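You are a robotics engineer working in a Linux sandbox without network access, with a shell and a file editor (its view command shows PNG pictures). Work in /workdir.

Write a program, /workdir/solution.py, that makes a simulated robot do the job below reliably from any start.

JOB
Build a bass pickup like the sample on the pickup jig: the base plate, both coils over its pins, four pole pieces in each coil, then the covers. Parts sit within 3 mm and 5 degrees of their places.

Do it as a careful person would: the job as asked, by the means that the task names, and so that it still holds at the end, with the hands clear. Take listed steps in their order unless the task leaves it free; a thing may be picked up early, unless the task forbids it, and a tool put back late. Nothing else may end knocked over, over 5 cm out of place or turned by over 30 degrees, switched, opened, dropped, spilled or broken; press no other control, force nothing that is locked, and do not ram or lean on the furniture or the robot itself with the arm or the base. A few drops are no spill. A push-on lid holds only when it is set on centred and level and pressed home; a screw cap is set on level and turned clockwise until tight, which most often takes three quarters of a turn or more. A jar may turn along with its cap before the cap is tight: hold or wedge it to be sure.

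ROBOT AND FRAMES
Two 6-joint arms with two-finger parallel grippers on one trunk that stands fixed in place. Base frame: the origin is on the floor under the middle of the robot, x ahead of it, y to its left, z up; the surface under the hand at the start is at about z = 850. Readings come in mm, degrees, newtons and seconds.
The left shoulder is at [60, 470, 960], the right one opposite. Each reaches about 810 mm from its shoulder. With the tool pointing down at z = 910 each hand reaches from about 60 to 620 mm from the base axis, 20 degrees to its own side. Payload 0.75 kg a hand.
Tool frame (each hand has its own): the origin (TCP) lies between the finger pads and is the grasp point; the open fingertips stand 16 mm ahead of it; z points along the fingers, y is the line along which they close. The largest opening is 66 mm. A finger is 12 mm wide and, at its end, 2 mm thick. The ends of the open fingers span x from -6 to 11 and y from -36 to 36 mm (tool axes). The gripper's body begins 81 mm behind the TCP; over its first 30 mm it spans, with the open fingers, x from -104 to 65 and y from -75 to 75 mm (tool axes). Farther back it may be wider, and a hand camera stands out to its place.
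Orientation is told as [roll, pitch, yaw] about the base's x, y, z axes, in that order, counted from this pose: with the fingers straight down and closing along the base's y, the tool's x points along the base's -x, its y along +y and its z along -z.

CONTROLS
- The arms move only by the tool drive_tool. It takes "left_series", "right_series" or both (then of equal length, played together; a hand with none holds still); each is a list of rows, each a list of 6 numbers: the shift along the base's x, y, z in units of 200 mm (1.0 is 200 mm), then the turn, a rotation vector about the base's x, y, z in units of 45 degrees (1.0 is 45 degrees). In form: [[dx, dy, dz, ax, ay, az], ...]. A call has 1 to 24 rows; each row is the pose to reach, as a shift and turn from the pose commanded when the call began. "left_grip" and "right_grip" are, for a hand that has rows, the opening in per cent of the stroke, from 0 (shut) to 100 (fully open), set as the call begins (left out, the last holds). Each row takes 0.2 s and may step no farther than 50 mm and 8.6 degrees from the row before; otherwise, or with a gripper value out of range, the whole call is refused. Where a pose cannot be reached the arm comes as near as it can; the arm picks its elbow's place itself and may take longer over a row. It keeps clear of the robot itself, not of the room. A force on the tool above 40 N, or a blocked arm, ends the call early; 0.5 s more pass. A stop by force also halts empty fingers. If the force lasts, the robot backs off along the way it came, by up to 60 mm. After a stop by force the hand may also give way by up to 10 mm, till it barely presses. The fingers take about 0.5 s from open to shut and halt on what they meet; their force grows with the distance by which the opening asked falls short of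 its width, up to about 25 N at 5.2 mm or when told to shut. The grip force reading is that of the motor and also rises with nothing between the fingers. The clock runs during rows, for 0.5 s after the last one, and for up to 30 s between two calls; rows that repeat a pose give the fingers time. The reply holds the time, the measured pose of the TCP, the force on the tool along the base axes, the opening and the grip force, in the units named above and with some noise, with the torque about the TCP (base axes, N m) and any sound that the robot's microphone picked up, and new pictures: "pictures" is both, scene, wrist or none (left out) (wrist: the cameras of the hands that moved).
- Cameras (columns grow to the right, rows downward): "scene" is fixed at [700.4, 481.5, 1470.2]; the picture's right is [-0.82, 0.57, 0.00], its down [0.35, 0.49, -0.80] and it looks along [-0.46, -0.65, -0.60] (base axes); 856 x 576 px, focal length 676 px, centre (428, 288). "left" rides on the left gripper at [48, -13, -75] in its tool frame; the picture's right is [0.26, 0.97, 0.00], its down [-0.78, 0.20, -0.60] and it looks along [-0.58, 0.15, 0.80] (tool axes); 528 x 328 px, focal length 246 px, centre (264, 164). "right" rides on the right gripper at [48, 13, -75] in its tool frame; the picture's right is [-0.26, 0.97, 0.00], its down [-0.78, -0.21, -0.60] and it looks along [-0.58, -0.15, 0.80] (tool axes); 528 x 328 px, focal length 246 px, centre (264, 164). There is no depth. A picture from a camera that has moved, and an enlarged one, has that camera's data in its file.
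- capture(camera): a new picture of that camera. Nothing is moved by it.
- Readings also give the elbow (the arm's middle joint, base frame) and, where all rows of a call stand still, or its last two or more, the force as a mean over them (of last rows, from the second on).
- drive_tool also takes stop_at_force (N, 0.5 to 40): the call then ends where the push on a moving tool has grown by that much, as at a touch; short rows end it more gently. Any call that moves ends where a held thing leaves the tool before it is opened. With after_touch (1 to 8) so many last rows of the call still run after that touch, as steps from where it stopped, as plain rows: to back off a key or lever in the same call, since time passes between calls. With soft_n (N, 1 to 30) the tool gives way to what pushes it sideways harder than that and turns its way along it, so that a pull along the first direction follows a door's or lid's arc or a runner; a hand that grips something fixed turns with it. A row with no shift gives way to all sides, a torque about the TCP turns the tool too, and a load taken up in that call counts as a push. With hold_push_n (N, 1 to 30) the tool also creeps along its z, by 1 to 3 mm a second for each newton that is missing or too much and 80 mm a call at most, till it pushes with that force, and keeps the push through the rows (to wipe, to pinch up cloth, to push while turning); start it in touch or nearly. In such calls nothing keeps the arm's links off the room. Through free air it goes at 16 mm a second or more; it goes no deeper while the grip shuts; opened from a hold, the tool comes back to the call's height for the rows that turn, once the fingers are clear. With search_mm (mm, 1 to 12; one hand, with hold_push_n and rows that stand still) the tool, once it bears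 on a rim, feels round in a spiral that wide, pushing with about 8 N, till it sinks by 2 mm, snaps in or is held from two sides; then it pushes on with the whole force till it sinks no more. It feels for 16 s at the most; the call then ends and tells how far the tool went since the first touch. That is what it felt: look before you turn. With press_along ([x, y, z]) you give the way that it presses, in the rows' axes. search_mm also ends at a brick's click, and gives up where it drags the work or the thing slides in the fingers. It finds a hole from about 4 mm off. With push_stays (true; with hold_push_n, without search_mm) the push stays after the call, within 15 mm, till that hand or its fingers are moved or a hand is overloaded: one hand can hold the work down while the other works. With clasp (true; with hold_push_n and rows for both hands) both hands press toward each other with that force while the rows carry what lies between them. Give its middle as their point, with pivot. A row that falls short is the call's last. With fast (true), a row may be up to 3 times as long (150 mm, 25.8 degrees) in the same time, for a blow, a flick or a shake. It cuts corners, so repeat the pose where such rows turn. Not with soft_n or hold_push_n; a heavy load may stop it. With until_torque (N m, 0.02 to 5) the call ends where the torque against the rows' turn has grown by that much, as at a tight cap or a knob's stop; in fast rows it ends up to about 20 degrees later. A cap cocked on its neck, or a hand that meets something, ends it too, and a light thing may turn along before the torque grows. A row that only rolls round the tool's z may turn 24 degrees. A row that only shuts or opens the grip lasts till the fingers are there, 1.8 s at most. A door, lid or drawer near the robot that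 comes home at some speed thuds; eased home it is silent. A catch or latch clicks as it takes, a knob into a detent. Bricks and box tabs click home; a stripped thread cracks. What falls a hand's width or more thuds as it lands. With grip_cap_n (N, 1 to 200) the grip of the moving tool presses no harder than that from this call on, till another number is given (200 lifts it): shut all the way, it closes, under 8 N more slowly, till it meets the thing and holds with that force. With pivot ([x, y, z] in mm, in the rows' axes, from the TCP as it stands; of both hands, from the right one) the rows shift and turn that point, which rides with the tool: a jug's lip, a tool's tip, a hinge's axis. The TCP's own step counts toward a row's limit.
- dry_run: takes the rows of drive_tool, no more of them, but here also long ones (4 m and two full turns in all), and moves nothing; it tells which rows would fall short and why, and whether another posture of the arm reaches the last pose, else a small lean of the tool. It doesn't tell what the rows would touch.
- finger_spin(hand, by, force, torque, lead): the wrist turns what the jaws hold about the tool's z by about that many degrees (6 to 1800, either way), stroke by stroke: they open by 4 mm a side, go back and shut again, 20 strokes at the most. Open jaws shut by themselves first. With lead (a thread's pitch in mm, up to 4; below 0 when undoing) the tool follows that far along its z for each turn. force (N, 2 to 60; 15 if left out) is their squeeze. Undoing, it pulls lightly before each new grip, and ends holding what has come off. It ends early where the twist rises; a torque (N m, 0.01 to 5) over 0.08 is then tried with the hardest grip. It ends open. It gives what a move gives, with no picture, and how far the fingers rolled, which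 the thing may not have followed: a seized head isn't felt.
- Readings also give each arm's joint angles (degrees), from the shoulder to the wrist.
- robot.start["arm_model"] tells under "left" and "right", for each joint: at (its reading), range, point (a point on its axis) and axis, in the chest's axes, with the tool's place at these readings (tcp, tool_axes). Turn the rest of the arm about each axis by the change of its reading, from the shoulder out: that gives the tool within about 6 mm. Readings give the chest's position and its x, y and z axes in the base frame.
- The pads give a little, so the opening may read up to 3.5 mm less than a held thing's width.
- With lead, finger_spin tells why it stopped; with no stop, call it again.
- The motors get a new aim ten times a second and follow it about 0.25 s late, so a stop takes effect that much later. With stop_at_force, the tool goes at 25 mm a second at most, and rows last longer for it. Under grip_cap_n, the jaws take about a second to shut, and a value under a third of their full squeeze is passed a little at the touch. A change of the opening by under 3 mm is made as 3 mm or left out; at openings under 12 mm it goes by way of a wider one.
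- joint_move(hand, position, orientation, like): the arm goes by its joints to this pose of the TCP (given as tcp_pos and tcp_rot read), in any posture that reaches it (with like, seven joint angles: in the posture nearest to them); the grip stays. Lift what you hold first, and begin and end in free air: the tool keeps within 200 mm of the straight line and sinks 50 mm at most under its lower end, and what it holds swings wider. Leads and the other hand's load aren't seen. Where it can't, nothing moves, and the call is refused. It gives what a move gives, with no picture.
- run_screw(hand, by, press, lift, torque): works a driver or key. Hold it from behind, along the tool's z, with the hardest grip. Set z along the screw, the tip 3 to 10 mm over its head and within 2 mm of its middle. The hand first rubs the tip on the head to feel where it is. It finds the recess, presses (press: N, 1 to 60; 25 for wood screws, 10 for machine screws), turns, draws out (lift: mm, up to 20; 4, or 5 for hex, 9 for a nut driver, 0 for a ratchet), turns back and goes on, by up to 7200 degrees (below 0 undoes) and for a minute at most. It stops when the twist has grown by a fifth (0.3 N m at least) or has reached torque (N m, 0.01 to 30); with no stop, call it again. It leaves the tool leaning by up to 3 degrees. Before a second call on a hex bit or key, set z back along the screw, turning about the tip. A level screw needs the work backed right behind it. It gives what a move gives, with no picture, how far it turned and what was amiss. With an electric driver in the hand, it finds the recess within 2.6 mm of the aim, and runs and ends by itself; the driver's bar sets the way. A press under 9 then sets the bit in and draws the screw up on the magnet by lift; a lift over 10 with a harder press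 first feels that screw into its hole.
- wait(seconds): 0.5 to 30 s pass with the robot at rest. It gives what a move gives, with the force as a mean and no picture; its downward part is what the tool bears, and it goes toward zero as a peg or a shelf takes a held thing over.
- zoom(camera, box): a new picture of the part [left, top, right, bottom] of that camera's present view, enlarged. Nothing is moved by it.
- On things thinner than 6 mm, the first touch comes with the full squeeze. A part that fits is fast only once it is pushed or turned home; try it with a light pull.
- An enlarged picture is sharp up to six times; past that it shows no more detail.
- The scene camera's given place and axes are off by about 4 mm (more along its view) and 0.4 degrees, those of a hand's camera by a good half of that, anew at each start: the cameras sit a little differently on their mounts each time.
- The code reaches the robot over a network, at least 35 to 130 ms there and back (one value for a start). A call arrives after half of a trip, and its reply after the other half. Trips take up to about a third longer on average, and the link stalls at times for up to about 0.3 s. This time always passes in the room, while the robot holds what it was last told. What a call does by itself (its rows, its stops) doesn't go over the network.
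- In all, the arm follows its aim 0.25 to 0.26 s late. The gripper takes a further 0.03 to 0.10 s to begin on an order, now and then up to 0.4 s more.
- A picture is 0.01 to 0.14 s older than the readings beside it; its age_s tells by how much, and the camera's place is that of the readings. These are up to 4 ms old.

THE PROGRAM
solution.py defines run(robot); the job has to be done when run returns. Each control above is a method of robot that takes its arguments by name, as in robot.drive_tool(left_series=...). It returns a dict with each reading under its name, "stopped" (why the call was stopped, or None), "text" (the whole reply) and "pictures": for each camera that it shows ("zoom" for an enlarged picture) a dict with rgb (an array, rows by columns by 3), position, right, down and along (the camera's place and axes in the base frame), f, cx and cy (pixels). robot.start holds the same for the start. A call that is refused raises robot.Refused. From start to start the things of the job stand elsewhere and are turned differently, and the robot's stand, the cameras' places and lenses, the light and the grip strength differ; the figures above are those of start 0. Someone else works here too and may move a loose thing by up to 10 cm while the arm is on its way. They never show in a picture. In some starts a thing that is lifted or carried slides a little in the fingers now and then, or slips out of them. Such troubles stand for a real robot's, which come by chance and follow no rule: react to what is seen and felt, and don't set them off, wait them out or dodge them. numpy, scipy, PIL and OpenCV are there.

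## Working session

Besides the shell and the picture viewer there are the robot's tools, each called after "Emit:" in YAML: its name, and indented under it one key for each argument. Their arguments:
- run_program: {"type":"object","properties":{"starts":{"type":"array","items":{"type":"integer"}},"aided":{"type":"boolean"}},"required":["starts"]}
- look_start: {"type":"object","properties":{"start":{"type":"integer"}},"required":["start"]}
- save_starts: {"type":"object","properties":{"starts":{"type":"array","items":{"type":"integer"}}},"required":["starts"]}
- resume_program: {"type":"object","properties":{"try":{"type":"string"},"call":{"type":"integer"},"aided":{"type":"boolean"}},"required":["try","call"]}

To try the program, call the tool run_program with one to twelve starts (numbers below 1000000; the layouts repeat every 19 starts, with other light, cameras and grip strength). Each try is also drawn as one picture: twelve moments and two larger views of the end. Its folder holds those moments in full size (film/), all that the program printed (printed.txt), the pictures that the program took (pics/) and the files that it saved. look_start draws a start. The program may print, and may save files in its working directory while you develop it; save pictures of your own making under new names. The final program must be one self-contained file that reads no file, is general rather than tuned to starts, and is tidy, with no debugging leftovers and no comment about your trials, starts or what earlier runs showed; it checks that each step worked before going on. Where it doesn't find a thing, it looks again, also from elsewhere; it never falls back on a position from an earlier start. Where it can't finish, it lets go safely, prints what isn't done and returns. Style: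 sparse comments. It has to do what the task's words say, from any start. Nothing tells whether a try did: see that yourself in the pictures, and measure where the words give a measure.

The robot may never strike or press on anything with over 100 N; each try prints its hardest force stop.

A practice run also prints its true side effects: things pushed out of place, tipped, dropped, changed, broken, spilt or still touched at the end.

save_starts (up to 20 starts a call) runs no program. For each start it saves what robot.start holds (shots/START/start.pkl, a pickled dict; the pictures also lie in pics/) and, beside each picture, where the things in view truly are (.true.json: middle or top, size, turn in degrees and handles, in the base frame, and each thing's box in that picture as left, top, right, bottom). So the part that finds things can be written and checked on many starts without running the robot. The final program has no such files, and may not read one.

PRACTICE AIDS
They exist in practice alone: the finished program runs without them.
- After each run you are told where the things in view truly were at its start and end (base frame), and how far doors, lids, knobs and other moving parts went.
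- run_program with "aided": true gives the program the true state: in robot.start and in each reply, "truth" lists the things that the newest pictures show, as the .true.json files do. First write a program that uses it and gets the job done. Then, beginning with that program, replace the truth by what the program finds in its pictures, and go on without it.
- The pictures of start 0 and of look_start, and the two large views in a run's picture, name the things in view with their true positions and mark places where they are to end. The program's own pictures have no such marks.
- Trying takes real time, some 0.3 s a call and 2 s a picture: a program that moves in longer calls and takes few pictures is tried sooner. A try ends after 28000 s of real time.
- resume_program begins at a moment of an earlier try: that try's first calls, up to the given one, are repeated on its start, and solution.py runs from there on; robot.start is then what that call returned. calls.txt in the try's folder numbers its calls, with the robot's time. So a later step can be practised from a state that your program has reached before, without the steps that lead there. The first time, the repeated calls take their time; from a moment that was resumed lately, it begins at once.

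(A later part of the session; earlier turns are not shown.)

View /workdir/w/m.png

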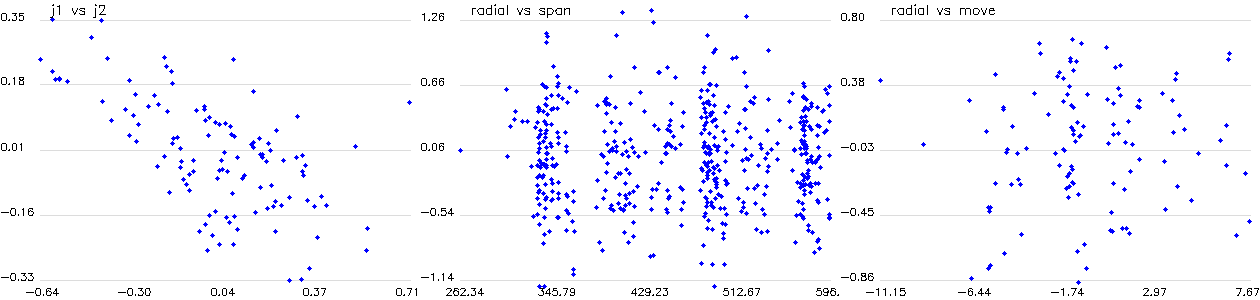

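```bash
cd /workdir; wc -l src/*.py; cat w/build.sh; cat src/a_geom.py src/b_vis.py
```

```text
  177 src/a_geom.py
  218 src/b_vis.py
  179 src/c_world.py
  146 src/d_find.py
  258 src/e_arm.py
  174 src/f_plan.py
  374 src/g_job.py
   94 src/z_dbg.py
 1620 total
#!/bin/sh
cd /workdir/src
if [ "$1" = final ]; then cat [a-y]_*.py > ../solution.py; else cat [a-z]_*.py > ../solution.py; fi
python3 -c "import ast;ast.parse(open('/workdir/solution.py').read())" && wc -l ../solution.py
"""Builds a bass pickup on its jig: base plate, two coils, eight pole pieces, two covers.

Known shapes are fitted to the edges in the pictures. One Kalman filter holds the poses of the
things together with the errors of the arms and cameras, so each look also calibrates the robot.
Lengths are in mm and angles in radians.
"""
import functools
import itertools

import cv2
import numpy as np
from numpy.linalg import inv, norm
from scipy import fft
from scipy.spatial import ConvexHull
from scipy.spatial.transform import Rotation

DEG = np.pi / 180
TABLE = 850.0
UP = np.array([0.0, 0.0, 1.0])


class Mishap(Exception):
    """A step did not work out."""


# ---------------------------------------------------------------- poses

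def pose(R=None, p=(0, 0, 0)):
    T = np.eye(4)
    T[:3, 3] = p
    if R is not None:
        T[:3, :3] = R
    return T


def turn(v):
    return Rotation.from_rotvec(v).as_matrix()


def flat(x, y, z, yaw=0.0):
    return pose(turn(UP * yaw), (x, y, z))


def raised(T, dz):
    return pose(p=UP * dz) @ T


def apply(T, X):
    return np.asarray(X, float) @ T[:3, :3].T + T[:3, 3]


def twist(x):
    return pose(turn(x[3:]), x[:3])


def untwist(T):
    return np.r_[T[:3, 3], Rotation.from_matrix(T[:3, :3]).as_rotvec()]


def adjoint(T):
    R = T[:3, :3]
    return np.block([[R, np.cross(T[:3, 3], R.T).T], [np.zeros((3, 3)), R]])


def rebased(S, T):
    """The covariance of a twist about the frame T, as one about the frame that T is given in."""
    return adjoint(T) @ S @ adjoint(T).T


def yaw_of(T):
    return np.arctan2(T[1, 0], T[0, 0])


def unit(v):
    return np.asarray(v, float) / (norm(v) + 1e-12)


def spread(*sigmas):
    """Covariance of a twist from three lengths and three angles in degrees."""
    return np.diag(np.square(np.array(sigmas) * [1, 1, 1, DEG, DEG, DEG]))


# ---------------------------------------------------------------- shapes
# An edge is a row of point, tangent and the normal of a face that has to be in view.
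# Each shape has its origin in the middle of its underside and its length along x.

def line(a, b, n, face=UP):
    a, b = np.array(a, float), np.array(b, float)
    s = (np.arange(n)[:, None] + 0.75) / (n + 0.5)
    return np.hstack([a + s * (b - a), np.tile(np.r_[unit(b - a), face], (n, 1))])


def arc(x, y, z, r, n, middle=0.0, width=2 * np.pi, face=UP):
    a = middle + width * ((np.arange(n) + 0.5) / n - 0.5)
    out = np.stack([np.cos(a), np.sin(a), 0 * a], 1)
    return np.hstack([out * r + [x, y, z], np.cross(UP, out), np.tile(face, (n, 1))])


class Shape:
    def __init__(self, boxes, circles=(), step=2.5):
        """boxes: x, y, length, width, bottom, top; circles: x, y, z, radius, points."""
        edges = [arc(*c) for c in circles]
        for x, y, length, width, bottom, top in boxes:
            corners = np.array([(-1, -1), (1, -1), (1, 1), (-1, 1)]) * [length / 2, width / 2] + [x, y]
            for a, b in zip(corners, np.roll(corners, -1, 0)):
                n = int(norm(b - a) / step)
                edges += [line([*a, top], [*b, top], n),
                          line([*a, bottom], [*b, bottom], n // 2, np.cross(unit([*(b - a), 0]), UP))]
        self.rows = np.vstack(edges)
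        self.low = np.array([(x - l / 2, y - w / 2, z) for x, y, l, w, z, _ in boxes])
        self.high = np.array([(x + l / 2, y + w / 2, z) for x, y, l, w, _, z in boxes])
        self.size = self.high.max(0) * [2, 2, 1]
        self.corners = np.array(list(itertools.product((-0.5, 0.5), (-0.5, 0.5), (0, 1)))) * self.size
        sideways = np.c_[np.cross(self.rows[:, 3:6], UP)[:, :2] * 0.6, np.full(len(self.rows), -0.1)]
        inner = [self.distance(self.rows[:, :3] + sideways * [s, s, 1]) < 0 for s in (1, -1)]
        on_circle = np.arange(len(self.rows)) < sum(c[4] for c in circles)
        self.rows = self.rows[on_circle | ~(inner[0] & inner[1]) | (self.rows[:, 8] < 0.5)]

    def distance(self, X):
        outside = np.maximum(self.low - X[:, None], X[:, None] - self.high)
        return (norm(np.maximum(outside, 0), axis=2) + np.minimum(outside.max(2), 0)).min(1)

    def edges(self, eye):
        return self.rows

    def hides(self, eye, X):
        rays = (X - eye)[:, None] + 1e-9
        a, b = (self.low + 0.3 - eye) / rays, (self.high - 0.3 - eye) / rays
        enter, leave = np.minimum(a, b).max(2), np.maximum(a, b).min(2)
        return ((enter < leave) & (enter < 1) & (leave > 0)).any(1)


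class Rod(Shape):
    """A chamfered cylinder, whose outline depends on where it is seen from."""

    def __init__(self, radius, length, chamfer):
        self.radius, self.length, self.chamfer = radius, length, chamfer
        super().__init__([(0, 0, 2 * radius, 2 * radius, 0, length)])

    def distance(self, X):
        outside = np.c_[norm(X[:, :2], axis=1) - self.radius, np.abs(X[:, 2] - self.length / 2) - self.length / 2]
        return norm(np.maximum(outside, 0), axis=1) + np.minimum(outside.max(1), 0)

    def edges(self, eye):
        r, c = self.radius, self.chamfer
        near, far, out = (self.length, 0, 1) if eye[2] > self.length / 2 else (0, self.length, -1)
        face, toward = unit(eye), np.arctan2(eye[1], eye[0])
        side = r * np.array([-np.sin(toward), np.cos(toward)])
        steep = abs(eye[2] - near) / norm(eye - UP * near)
        rows = [line([*s, near - out * c], [*s, far + out * c], 12, face) for s in (side, -side)]
        rows.append(arc(0, 0, far + out * c, r, 8, toward, 2.6, face))
        if steep > 0.3:
            rows.append(arc(0, 0, near, r - c, 20, face=face))
        rows.append(arc(0, 0, near - out * c, r, 12, toward, 2 * np.pi if steep > 0.8 else 3.4, face))
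        return np.vstack(rows)


SIDES = (1, -1)
BORES = (-18, -6, 6, 18)
SOCKETS = [(x, y) for x in (-60, -20, 20, 60) for y in (-20, 20)]
SOCKET_FLOOR = 8.0
REST_HEIGHT = 13.0
SHAPES = {
    'jig': Shape([(0, 0, 190, 85, 0, 12)] + [(40.2 * s, -17 * s, 80, 22, 12, 20) for s in SIDES],
                 [c for s in SIDES for c in ((73 * s, 26 * s, 12, 4, 10), (73 * s, -17 * s, 27.2, 2, 8))], 4.5),
    'plate': Shape([(37.2 * s, -17 * s, 86, 34, 0, 3) for s in SIDES] + [(0, 0, 32, 20, 0, 3)],
                   [(73 * s, -17 * s, 3, 2.65, 12) for s in SIDES], 3.5),
    'rest': Shape([(0, 0, 150, 60, 0, 6)] + [(40 * s, -17 * s, 48, 18, 6, 13) for s in SIDES], step=4),
    'holder': Shape([(0, 0, 160, 70, 0, 14)], [(x, y, 14, 4.75, 10) for x, y in SOCKETS], 4.5),
    'coil': Shape([(0, 0, 62, 24, 0, 14)],
                  [(x, 0, 14, 4.35, 16) for x in BORES] + [(27 * s, 0, 14, 1.85, 8) for s in SIDES]),
    'cover': Shape([(0, 0, 68, 30, 0, 16.3)], [(x, 0, 16.3, 4.8, 16) for x in BORES]),
    'pole': Rod(4.0, 19.0, 0.9),
    'sample': Shape([(0, 0, 170, 75, 0, 8), (0, 39.5, 100, 3, 0, 55)] + [(37.2 * s, -17 * s, 86, 34, 8, 11) for s in SIDES]
                    + [(30 * s, -17 * s, 68, 30, 11, 27.3) for s in SIDES],
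                    [(30 * s + x, -17 * s, 27.3, 4.8, 14) for s in SIDES for x in BORES], 3.5),
}


# ---------------------------------------------------------------- pictures

class Picture:
    def __init__(self, rgb, f, centre, source, mask=None):
        self.rgb, self.f, self.centre, self.source = rgb, float(f), np.array(centre, float), source
        self.size = np.array(rgb.shape[1::-1])
        self.mask = np.zeros(rgb.shape[:2], bool) if mask is None else mask
        self.cache = {}

    @classmethod
    def of(cls, shot, source):
        return cls(np.asarray(shot['rgb'], np.uint8), shot['f'], (shot['cx'] - 0.5, shot['cy'] - 0.5), source)

    def pixels(self, X):
        return X[..., :2] * (self.f / np.maximum(X[..., 2:], 1.0)) + self.centre.astype(X.dtype)

    def shows(self, uv, margin=3):
        ok = ((uv > margin) & (uv < self.size - 1 - margin)).all(-1)
        ok[ok] = ~self.mask[uv[ok][:, 1].astype(int), uv[ok][:, 0].astype(int)]
        return ok

    def around(self, uv, margin):
        a = np.clip(uv.min(0) - margin, 0, self.size - 16).astype(int)
        b = np.clip(uv.max(0) + margin, a + 16, self.size).astype(int)
        window = np.s_[a[1]:b[1], a[0]:b[0]]
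        return Picture(self.rgb[window], self.f, self.centre - a, self.source, self.mask[window])

    def masked(self, mask):
        return Picture(self.rgb, self.f, self.centre, self.source, mask > 0)

    def soft(self, sigma):
        if sigma not in self.cache:
            self.cache[sigma] = cv2.GaussianBlur(self.rgb.astype(np.float32), (0, 0), sigma)
        return self.cache[sigma]

    def grain(self, sigma):
        """Edge directions as cosine and sine of the doubled angle, scaled by local prominence."""
        sigma = 1.25 ** round(np.log(max(sigma, 0.8)) / np.log(1.25))
        if ('grain', sigma) not in self.cache:
            gx, gy = (cv2.Sobel(self.soft(sigma), cv2.CV_32F, *d) * (sigma / 8) for d in ((1, 0), (0, 1)))
            energy = (gx * gx + gy * gy).sum(2) * ~self.mask
            weight = ~self.mask / (energy + cv2.GaussianBlur(energy, (0, 0), 3 * sigma) + 3)
            both = [(gy * gy - gx * gx).sum(2) * weight, -2 * (gx * gy).sum(2) * weight]
            self.cache['grain', sigma] = np.dstack(both).astype(np.float32)
        return self.cache['grain', sigma]

    def project(self, M, edges):
        """Camera points, pixels and pixel tangents of edges at the pose M in the camera's frame."""
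        X = apply(M, edges[:, :3])
        uv = self.pixels(X)
        along = self.pixels(X + 0.1 * edges[:, 3:6] @ M[:3, :3].T) - uv
        return X, uv, along / (norm(along, axis=1, keepdims=True) + 1e-9)

    def agreement(self, uv, along, sigma):
        """For each row of pixel sets, how well edges with the given tangents show there."""
        doubled = np.stack([along[:, 0] ** 2 - along[:, 1] ** 2, 2 * along[:, 0] * along[:, 1]], 1)
        return sample(self.grain(sigma), uv).reshape(len(uv), -1) @ doubled.ravel() / len(along)

    def nearest_edges(self, uv, along, radius):
        """Offsets along the normals to the most likely edge; NaN where there is none."""
        normal = along[:, ::-1] * [1, -1]
        steps = np.arange(-radius - 1, radius + 2)
        grid = uv[:, None] + steps[:, None] * normal[:, None]
        image = self.soft(0.8 if radius < 7 else 1.4)
        profile = sum(sample(image, grid + k * along[:, None]) for k in (-1.5, 0, 1.5))
        slope = norm(profile[:, 2:] - profile[:, :-2], axis=2) / 6
        slope *= sample((~self.mask).astype(np.float32), grid)[:, 1:-1] > 0.99
        a, b, c = slope[:, :-2], slope[:, 1:-1], slope[:, 2:]
        peaks = b * ((b >= a) & (b > c) & (b > 2) & (a * c > 0))
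        best = np.argmax(np.sqrt(peaks) * np.exp(-(steps[2:-2] / radius) ** 2), 1)
        at = np.arange(len(uv)), best
        offset = steps[2:-2][best] + 0.5 * (a[at] - c[at]) / np.minimum(a[at] - 2 * b[at] + c[at], -1e-6)
        return np.where(peaks[at] > 0, offset, np.nan), normal


def sample(image, uv):
    return cv2.remap(image, uv.astype(np.float32), None, cv2.INTER_LINEAR)


def pixel_jacobian(picture, M, edges, X, normal):
    a = picture.f / X[:, 2:] * np.c_[normal, -(normal * X[:, :2]).sum(1) / X[:, 2]] @ M[:3, :3]
    return np.c_[a, np.cross(edges[:, :3], a)]


class Fit:
    """A pose in a camera's frame, with the quadratic form of what the edges say about it."""

    def __init__(self, M, quality=0.0, seen=0, H=None, b=None):
        self.M, self.quality, self.seen, self.H, self.b = M, quality, seen, H, b


def refine(picture, M, prior, S, outline, radius):
    """Pulls the edges onto the picture, from M, under the prior pose with covariance S."""
    stiffness = inv(S)
    for reach in np.geomspace(max(radius, 3), 3, 4).round().astype(int):
        edges = outline(M)
        _, uv, along = picture.project(M, edges)
        keep = picture.shows(uv)
        if keep.sum() < 12:
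            return Fit(M)
        edges, uv, along = edges[keep], uv[keep], along[keep]
        offset, normal = picture.nearest_edges(uv, along, reach)
        found = np.isfinite(offset)
        target = uv + np.nan_to_num(offset)[:, None] * normal
        for scale in (0.5, 0.3, 0.22, 0.22):
            X = apply(M, edges[:, :3])
            miss = ((target - picture.pixels(X)) * normal).sum(1)
            J = pixel_jacobian(picture, M, edges, X, normal)
            weight = found / (1 + (miss / (scale * reach)) ** 2) ** 2 * (4 / reach) ** 2
            H, b = J.T @ (J * weight[:, None]), J.T @ (weight * miss)
            step = np.linalg.solve(H + stiffness, b - stiffness @ untwist(inv(prior) @ M))
            M = M @ twist(step)
    _, uv, along = picture.project(M, edges)
    quality = picture.agreement(uv[None], along, 0.12 * picture.f / norm(M[:3, 3]))[0]
    return Fit(M, quality, len(edges), H, b - H @ step)


def locate(picture, prior, S, outline, step):
    """Tries many poses drawn from the prior on blurred edges and refines the best few."""
    edges = outline(prior)
    if len(edges) < 12:
        return Fit(prior)
    X, uv, along = picture.project(prior, edges)
    step *= picture.f / norm(X.mean(0))
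    root = np.linalg.cholesky(S)
    J = pixel_jacobian(picture, prior, edges, X, along[:, ::-1] * [1, -1]) @ root
    widths = np.linalg.svd(J, compute_uv=False) / np.sqrt(len(edges))
    picture = picture.around(uv, 20 + 6 * norm(widths))
    if widths[0] < 0.5 * step:
        return refine(picture, prior, prior, S, outline, 3 + 4 * widths[0])
    count = int(min(30000, 60 * np.prod(np.maximum(1, 2 * widths / step))))
    draws = np.random.default_rng(0).normal(0, 1.25, (count, 6))
    draws[0] = 0
    few = np.linspace(0, len(edges) - 1, min(len(edges), 110)).astype(int)
    X, moves = X[few].astype(np.float32), (draws @ root.T).astype(np.float32)
    levers = np.stack([np.broadcast_to(e, (len(few), 3)) for e in np.eye(3)]
                      + [np.cross(e, edges[few, :3]) for e in np.eye(3)]) @ prior[:3, :3].T
    levers = levers.reshape(6, -1).astype(np.float32)
    scores = np.concatenate([
        picture.agreement(picture.pixels(X + (part @ levers).reshape(len(part), -1, 3)), along[few], 0.8 * step)
        for part in np.array_split(moves, 1 + count // 4000)]) - 0.002 * (draws ** 2).sum(1)
    fits = []
    for _ in range(1 + min(6, count // 300)):
        best = np.argmax(scores)
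        fit = refine(picture, prior @ twist(moves[best].astype(float)), prior, S, outline, 2.5 * step)
        miss = np.linalg.solve(root, untwist(inv(prior) @ fit.M))
        fits.append((fit.quality * min(1, fit.seen / (0.6 * max(picture.shows(picture.project(prior, edges)[1]).sum(), 1)))
                     - 0.002 * miss @ miss, len(fits), fit))
        scores[norm((draws - draws[best]) @ np.linalg.qr(J)[1].T, axis=1) < 0.8 * step * np.sqrt(len(edges))] = -9
    return max(fits)[2]


def peaks(scores, count, gap):
    """Row and column of the highest separate peaks."""
    scores, found = scores.copy(), []
    for _ in range(count):
        row, column = np.unravel_index(np.argmax(scores), scores.shape)
        found.append((row, column))
        cv2.circle(scores, (int(column), int(row)), gap, -9, -1)
    return found


def ground_grid(area, z, step):
    x, y = np.meshgrid(np.arange(area[0], area[1], step), np.arange(area[2], area[3], step))
    return np.dstack([x, y, np.full(x.shape, z)])


def scan_tops(picture, camera, shape, base, area, count):
    """Likely poses of a flat-topped shape, from its top edges in a view from above."""
    rows = shape.rows[shape.rows[:, 8] > 0.5]
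    heights, tally = np.unique(rows[:, 2], return_counts=True)
    rows = rows[rows[:, 2] == heights[np.argmax(tally)]]
    step = 1.4 if shape.size[0] < 100 else 2.5
    grid = ground_grid(area, base + rows[0, 2], step)
    X = apply(inv(camera), grid)
    uv = picture.pixels(X)
    blur = round(max(0.8, 0.4 * step * picture.f / np.median(norm(X, axis=2))), 1)
    above = Picture(sample(picture.soft(blur), uv), 1, (0, 0), None, ~picture.shows(uv, 8))
    half = int(norm(shape.size[:2]) / 2 / step) + 2
    padded = [fft.next_fast_len(n + half) for n in grid.shape[:2]]
    spectrum = fft.fft2(above.grain(0.8).view(np.complex64)[..., 0], padded)
    best, best_yaw = np.full(grid.shape[:2], -9, np.float32), np.zeros(grid.shape[:2])
    for yaw in np.arange(0, np.pi, 1.6 / half):
        u, v = (rows[:, :3] @ turn(UP * yaw).T / step)[:, :2].round().astype(int).T
        kernel = np.zeros(padded, np.complex64)
        np.add.at(kernel, (-v, -u), np.exp(-2j * (np.arctan2(rows[:, 4], rows[:, 3]) + yaw)) / len(rows))
        score = fft.ifft2(spectrum * fft.fft2(kernel)).real[:grid.shape[0], :grid.shape[1]]
        best_yaw[score > best] = yaw
        best = np.maximum(best, score)
    return [flat(*grid[at][:2], base, best_yaw[at]) for at in peaks(best, count, int(20 / step))]


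def scan_rods(picture, camera, stances, area, count):
    """Likely poses of a pole piece in any of the stances, which are poses above the base's origin."""
    view, shape = inv(camera), SHAPES['pole']
    grid = ground_grid(area, 0.0, 1.0)
    best, best_stance = np.full(grid.shape[:2], -9, np.float32), np.zeros(grid.shape[:2], int)
    for row, column in itertools.product(range(0, grid.shape[0], 60), range(0, grid.shape[1], 60)):
        window = np.s_[row:row + 60, column:column + 60]
        shifts = grid[window].reshape(-1, 3)
        middle = shifts.mean(0)
        moves = ((shifts - middle) @ camera[:3, :3]).astype(np.float32)[:, None]
        for k, stance in enumerate(stances):
            M = view @ pose(p=middle) @ stance
            edges = shape.edges(inv(M)[:3, 3])
            flank = np.abs(edges[:, 5]) > 0.9
            X, uv, along = picture.project(M, edges)
            if X[0, 2] < 40 or (uv < -200).any() or (uv > picture.size + 200).any():
                break
            flanks, ends = (np.maximum(0, picture.agreement(picture.pixels(X[part].astype(np.float32) + moves),
                                                            along[part], 0.5 * picture.f / X[0, 2]))
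                            for part in (np.flatnonzero(flank)[1::3], np.flatnonzero(~flank)[::2]))
            score = (np.sqrt(flanks) * ends).reshape(best[window].shape)
            best_stance[window][score > best[window]] = k
            best[window] = np.maximum(best[window], score)
    return [pose(p=grid[at]) @ stances[best_stance[at]] for at in peaks(best, count, 7)]
```

```bash
cd /workdir; cat src/c_world.py src/d_find.py
```

```text
# ---------------------------------------------------------------- what is known

COUNTS = {'jig': 1, 'sample': 1, 'holder': 1, 'plate': 1, 'rest': 1, 'cover': 2, 'coil': 2, 'pole': 8}
LOOK_NOISE = spread(0.08, 0.08, 0.1, 0.08, 0.08, 0.06)


class Thing:
    def __init__(self, kind, T):
        self.kind, self.shape, self.T = kind, SHAPES[kind], T
        self.grain = 0.5 if kind == 'pole' else 1.0
        self.slot = None
        self.placed = False
        self.failures = 0

    @property
    def middle(self):
        return apply(self.T, UP * self.shape.size[2] / 2)

    @property
    def corners(self):
        return apply(self.T, self.shape.corners)

    @property
    def upright(self):
        return abs(self.T[2, 2]) > 0.99

    def nudge(self, step):
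        self.T = self.T @ twist(step)

    def own(self, S):
        """A covariance in the base's axes, as one in the thing's frame."""
        return rebased(S, inv(self.T) @ pose(p=self.middle))

    def distance(self, X):
        return self.shape.distance((X - self.T[:3, 3]) @ self.T[:3, :3])


class World:
    """The filter. Its members are things and cameras, each with a slot of error states."""

    def __init__(self):
        self.P = np.zeros((0, 0))
        self.members = []

    @property
    def things(self):
        return [m for m in self.members if isinstance(m, Thing)]

    def of_kind(self, kind):
        return [t for t in self.things if t.kind == kind]

    def lacks(self, kind):
        return len(self.of_kind(kind)) < COUNTS[kind]

    def add(self, member, cov):
        member.slot = np.arange(len(self.P), len(self.P) + len(cov))
        self.P = np.pad(self.P, (0, len(cov)))
        self.members.append(member)
        self.loosen(member, cov)
        return member

    def remove(self, member):
        if member in self.members:
            self.members.remove(member)
            keep = np.delete(np.arange(len(self.P)), member.slot)
            self.P = self.P[np.ix_(keep, keep)]
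            for other in self.members:
                other.slot = np.searchsorted(keep, other.slot)

    def loosen(self, member, cov):
        self.P[np.ix_(member.slot, member.slot)] += cov

    def outline(self, thing, camera, M):
        """The edges of a thing that the camera can see when the thing has the pose M in its frame."""
        eye = inv(M)[:3, 3]
        edges = thing.shape.edges(eye)
        rays = eye - edges[:, :3]
        edges = edges[(rays * edges[:, 6:9]).sum(1) > 0.15 * norm(rays, axis=1)]
        T = thing.T if camera is None else camera @ M
        for other in self.things if camera is not None else []:
            if other is not thing and norm(other.T[:3, 3] - T[:3, 3]) < 200:
                into = inv(other.T) @ thing.T
                edges = edges[~other.shape.hides(apply(inv(other.T), camera[:3, 3]), apply(into, edges[:, :3]))]
        return edges if thing.kind == 'pole' else edges[~thing.shape.hides(eye, edges[:, :3])]

    def predict(self, source, thing):
        camera, moves = source.camera()
        J = np.zeros((6, len(self.P)))
        J[:, source.slot] = -adjoint(inv(thing.T)) @ moves
        J[:, thing.slot] = np.eye(6)
        return camera, inv(camera) @ thing.T, J

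    def match(self, picture, thing, slack=0.0):
        """Looks for a thing where it is expected, with the given further uncertainty."""
        camera, M, J = self.predict(picture.source, thing)
        S = J @ self.P @ J.T + LOOK_NOISE + slack
        fit = locate(picture, M, S, lambda at: self.outline(thing, camera, at), thing.grain)
        miss = untwist(inv(M) @ fit.M)
        fit.surprise = miss @ np.linalg.solve(S - slack, miss)
        return fit

    def update(self, source, thing, fit):
        total = np.zeros(len(self.P))
        for _ in range(3):
            _, M, J = self.predict(source, thing)
            PJ = self.P @ J.T
            damp = inv(np.eye(6) + fit.H @ (J @ PJ + LOOK_NOISE))
            step = PJ @ damp @ (fit.b - fit.H @ (untwist(inv(fit.M) @ M) - J @ total)) - total
            total += step
            for member in self.members:
                member.nudge(step[member.slot])
        self.P -= PJ @ damp @ fit.H @ PJ.T
        self.P = (self.P + self.P.T) / 2

    def see(self, picture, thing, slack=0.0):
        """Matches a thing and learns from it. With slack, the thing may have moved by that much."""
        fit, doubtful = self.match(picture, thing), np.any(slack)
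        if doubtful and not (convincing(thing, fit, 0.15) and fit.surprise < 30):
            wider = self.match(picture, thing, slack)
            if convincing(thing, wider, 0.07) and (wider.quality > fit.quality + 0.02 or fit.surprise >= 30):
                self.loosen(thing, slack)
                fit, fit.surprise = wider, 0.0
        if not convincing(thing, fit, 0.07 * doubtful) or fit.surprise > 60:
            return False
        self.update(picture.source, thing, fit)
        return True

    def clearance(self, X, ignore=()):
        """The least distance of the points from the things, up to 30 mm."""
        low, high = X.min(0), X.max(0)
        near = [t for t in self.things if t not in ignore
                and np.maximum(low - t.T[:3, 3], t.T[:3, 3] - high).max() < 30 + 0.7 * t.shape.size.max()]
        return min([30.0] + [t.distance(X).min() for t in near])


def convincing(thing, fit, margin=0.0):
    points, quality = (20, 0.27) if thing.kind == 'pole' else (35, 0.35)
    return fit.seen >= points and fit.quality > quality + margin


def camera_of(shot):
    u, _, vt = np.linalg.svd(np.stack([shot['right'], shot['down'], shot['along']], 1))
    return pose(u @ vt, shot['position'])


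class Scene:
    """The fixed camera."""

    def __init__(self, robot, world):
        self.robot, self.T = robot, camera_of(robot.start['pictures']['scene'])
        world.add(self, spread(4, 4, 9, 0.4, 0.4, 0.4))

    def camera(self):
        return self.T, adjoint(self.T)

    def nudge(self, step):
        self.T = self.T @ twist(step)

    def panorama(self, area, scale=3):
        """The whole view, made sharp by enlarged pictures where it shows the area."""
        whole = Picture.of(self.robot.capture(camera='scene')['pictures']['scene'], self)
        rgb = cv2.resize(whole.rgb, None, fx=scale, fy=scale, interpolation=cv2.INTER_CUBIC).astype(np.float32)
        centre = (whole.centre + 0.5) * scale - 0.5
        wanted = whole.pixels(apply(inv(self.T), ground_grid(area, TABLE + 10, 15)).reshape(-1, 3))
        tile = whole.size // scale
        for cell in itertools.product(range(scale), repeat=2):
            corner = tile * cell
            if ((wanted > corner) & (wanted < corner + tile)).all(1).any():
                box = [int(v) for v in (*corner, *(corner + tile))]
                part = Picture.of(self.robot.zoom(camera='scene', box=box)['pictures']['zoom'], self)
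                ratio = scale * whole.f / part.f
                shift = centre - ratio * part.centre - corner * scale
                window = np.s_[box[1] * scale:box[3] * scale, box[0] * scale:box[2] * scale]
                sharp = cv2.warpAffine(part.rgb.astype(np.float32), np.c_[np.eye(2) * ratio, shift],
                                       rgb[window].shape[1::-1], borderMode=cv2.BORDER_REPLICATE)
                rgb[window] = sharp + cv2.GaussianBlur(rgb[window] - sharp, (0, 0), 10)
        return Picture(np.clip(rgb, 0, 255).astype(np.uint8), whole.f * scale, centre, self)


# ---------------------------------------------------------------- finding things

BENCH = (180, 700, -660, 440)
RESTING = spread(0.001, 0.001, 0.15, 0.08, 0.08, 0.001)
PROPPED = spread(1, 1, 2, 7, 7, 5)
ANYWHERE = spread(30, 30, 0, 0, 0, 20)
STANDING = [flat(0, 0, TABLE)]
LYING = [flat(0, 0, TABLE + 4, yaw) @ pose(turn([0, np.pi / 2, 0])) @ pose(p=-9.5 * UP)
         for yaw in np.arange(0, np.pi, np.pi / 12)]
LEANING = [flat(0, 0, 1.7, yaw) @ pose(turn([0, 27 * DEG, 0]), (-1.2, 0, 0)) for yaw in np.arange(0, 2 * np.pi, np.pi / 6)]


def square(point, reach):
    return point[0] - reach, point[0] + reach, point[1] - reach, point[1] + reach


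def fill_outline(mask, uv):
    cv2.fillConvexPoly(mask, cv2.convexHull(np.int32(np.clip(uv, -2e4, 2e4).round())), 1)


def unexplained(world, picture):
    """The picture with the edges of the known things masked."""
    camera, mask = picture.source.camera()[0], picture.mask.astype(np.uint8)
    for thing in world.things:
        M = inv(camera) @ thing.T
        edges = world.outline(thing, camera, M)
        if len(edges) and apply(M, thing.shape.corners)[:, 2].min() > 30:
            scale = picture.f / M[2, 3]
            _, uv, along = picture.project(M, edges)
            if thing.kind in ('jig', 'holder', 'rest', 'plate'):
                for a, b in zip(uv - 2.4 * scale * along, uv + 2.4 * scale * along):
                    cv2.line(mask, tuple(np.int32(a).tolist()), tuple(np.int32(b).tolist()), 1, int(1.5 * scale) + 1)
            else:
                fill_outline(mask, picture.pixels(apply(M, thing.shape.corners)))
    return picture.masked(mask)


def supported(world, thing, eye):
    """The pose moved along the line of sight until the thing rests on whatever is under it."""
    ray = (eye - thing.middle) / (eye - thing.middle)[2]
    heights = np.arange(45.0, 0.0, -1.0)
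    feet = np.r_[thing.middle[:2], TABLE - 0.5] + heights[:, None] * ray
    inside = np.any([np.zeros(len(feet), bool)] + [t.distance(feet) < 0 for t in world.things if t.kind != 'pole'], axis=0)
    return pose(p=ray * heights[inside].max(initial=0.0)) @ thing.T


def pole_likeness(world, picture, thing, fit):
    """High only where the end, both flanks and the foot all show, and the end is the lighter part."""
    edges = world.outline(thing, picture.source.camera()[0], fit.M)
    if len(edges) < 20:
        return 0.0
    _, uv, along = picture.project(fit.M, edges)
    eye = inv(fit.M)[:3, 3]
    near = np.abs(edges[:, 2] - (19 if eye[2] > 9.5 else 0)) < 1
    flank = np.abs(edges[:, 5]) > 0.9
    left = edges[:, :2] @ [-eye[1], eye[0]] > 0
    parts = [near & ~flank & left, near & ~flank & ~left, flank & left, flank & ~left, ~near & ~flank]
    close = picture.around(uv, 25)
    shift = close.centre - picture.centre
    scores = [close.agreement(uv[None, p] + shift, along[p], 0.2 * picture.f / fit.M[2, 3])[0]
              for p in parts if p.sum() >= 4]
    if len(scores) < 4:
        return 0.0
    likeness = np.mean(np.sqrt(np.maximum(scores, 0))) ** 2
    if abs(thing.T[2, 2]) > 0.7:
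        body = np.r_[unit(eye[:2]) * 4, 0]
        points = apply(fit.M, [UP * 19, body + UP * 14, body + UP * 10])
        end, *flanks = sample(close.soft(1.0), close.pixels(points)[None])[0].min(1)
        likeness += 0.3 * np.clip((end - np.mean(flanks)) / (end + 10) - 0.15, -0.6, 0.15)
    return likeness


def candidates(world, fresh, kind, area, askew):
    camera, shape = fresh.source.camera()[0], SHAPES[kind]
    if kind == 'rest':
        return [raised(t.T, TABLE - t.T[2, 3]) for t in world.of_kind('plate')]
    if kind == 'plate':
        return scan_tops(fresh, camera, shape, TABLE + REST_HEIGHT, area, 3)
    if kind == 'sample':
        return [T @ flat(0, 0, 0, yaw) for T in scan_tops(fresh, camera, shape, TABLE, area, 6) for yaw in (0, np.pi)]
    if kind in ('jig', 'holder'):
        return scan_tops(fresh, camera, shape, TABLE, area, 3)
    if kind != 'pole':
        return [supported(world, Thing(kind, T), camera[:3, 3]) for T in scan_tops(fresh, camera, shape, TABLE, area, 6)]
    found = [supported(world, Thing(kind, T), camera[:3, 3]) for stances in [STANDING] + [LYING] * askew
             for T in scan_rods(fresh, camera, stances, area, 30 if area is BENCH else 5)]
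    for holder, (x, y) in itertools.product(world.of_kind('holder'), SOCKETS):
        socket = holder.T @ flat(x, y, SOCKET_FLOOR)
        if area[0] < socket[0, 3] < area[1] and area[2] < socket[1, 3] < area[3]:
            found += [socket] + [socket @ T for T in LEANING] * askew
    return found


class Sighting:
    """A guess at a thing, fitted to the picture and rated."""

    def __init__(self, world, picture, kind, T, propped=False):
        self.thing = thing = Thing(kind, T)
        self.slack = RESTING + PROPPED * (propped or 0.1 < abs(T[2, 2]) < 0.99)
        camera, moves = picture.source.camera()
        errors = adjoint(pose(p=-thing.middle)) @ moves
        _, _, height, roll, pitch, _ = np.diag(errors @ world.P[np.ix_(*[picture.source.slot] * 2)] @ errors.T)
        if kind == 'plate':
            self.slack, height = self.slack + spread(0, 0, 8, 0, 0, 0), height + 50
        ray = np.r_[(camera[:3, 3] - thing.middle) / (camera[2, 3] - thing.middle[2]), 0, 0, 0]
        shift, yaw = {'pole': (0.8, 5), 'rest': (4, 2)}.get(kind, (1.5, 2))
        S = (spread(shift, shift, 0.1, 0.2, 0.2, yaw) + PROPPED * (self.slack[3, 3] > DEG ** 2)
             + np.outer(ray, ray) * (height + 1) + np.diag([0, 0, 0, roll, pitch, 0]))
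        self.fit = locate(picture, inv(camera) @ T, thing.own(S), lambda M: world.outline(thing, camera, M), thing.grain)
        self.merit = self.fit.quality if convincing(thing, self.fit, -1) else 0.0
        if kind == 'pole' and self.merit:
            in_socket = any(holder.distance(T[None, :3, 3])[0] < -5 for holder in world.of_kind('holder'))
            self.merit = pole_likeness(world, picture, thing, self.fit) + 0.08 * in_socket
        self.merit -= 0.06 * propped

    def is_new(self, world, eye):
        thing = self.thing
        core = np.vstack([thing.middle, (thing.corners + thing.middle) / 2])
        ray = unit(thing.middle - eye)
        return (world.clearance(core, world.of_kind('holder') if thing.kind == 'pole' else ()) > 0.5
                and all(norm(np.cross(ray, other.middle - thing.middle)) > 10 for other in world.of_kind(thing.kind)))


def detect(world, picture, kind, area=BENCH, askew=False, least=0.42, avoid=()):
    """Adds missing things of a kind that clearly show in the picture; returns the doubtful places."""
    if not world.lacks(kind):
        return []
    fresh, eye = unexplained(world, picture), picture.source.camera()[0][:3, 3]
    view = fresh if kind == 'pole' else picture
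    sightings = [Sighting(world, view, kind, T) for T in candidates(world, fresh, kind, area, askew)]
    sightings.sort(key=lambda s: -s.merit)
    if askew and area is not BENCH:
        sightings += [Sighting(world, view, kind, s.thing.T, True) for s in sightings[:4]]
    hints = []
    for sighting in sorted(sightings, key=lambda s: -s.merit):
        thing = sighting.thing
        if sighting.merit < 0.12 or not world.lacks(kind) or not sighting.is_new(world, eye):
            continue
        if sighting.merit > least and all(norm(thing.middle - spot) > 10 for spot in avoid):
            world.add(thing, thing.own(sighting.slack + ANYWHERE))
            world.update(picture.source, thing, sighting.fit)
        elif all(norm(thing.middle - hint) > 20 for hint in hints):
            hints.append(thing.middle)
    return hints
```

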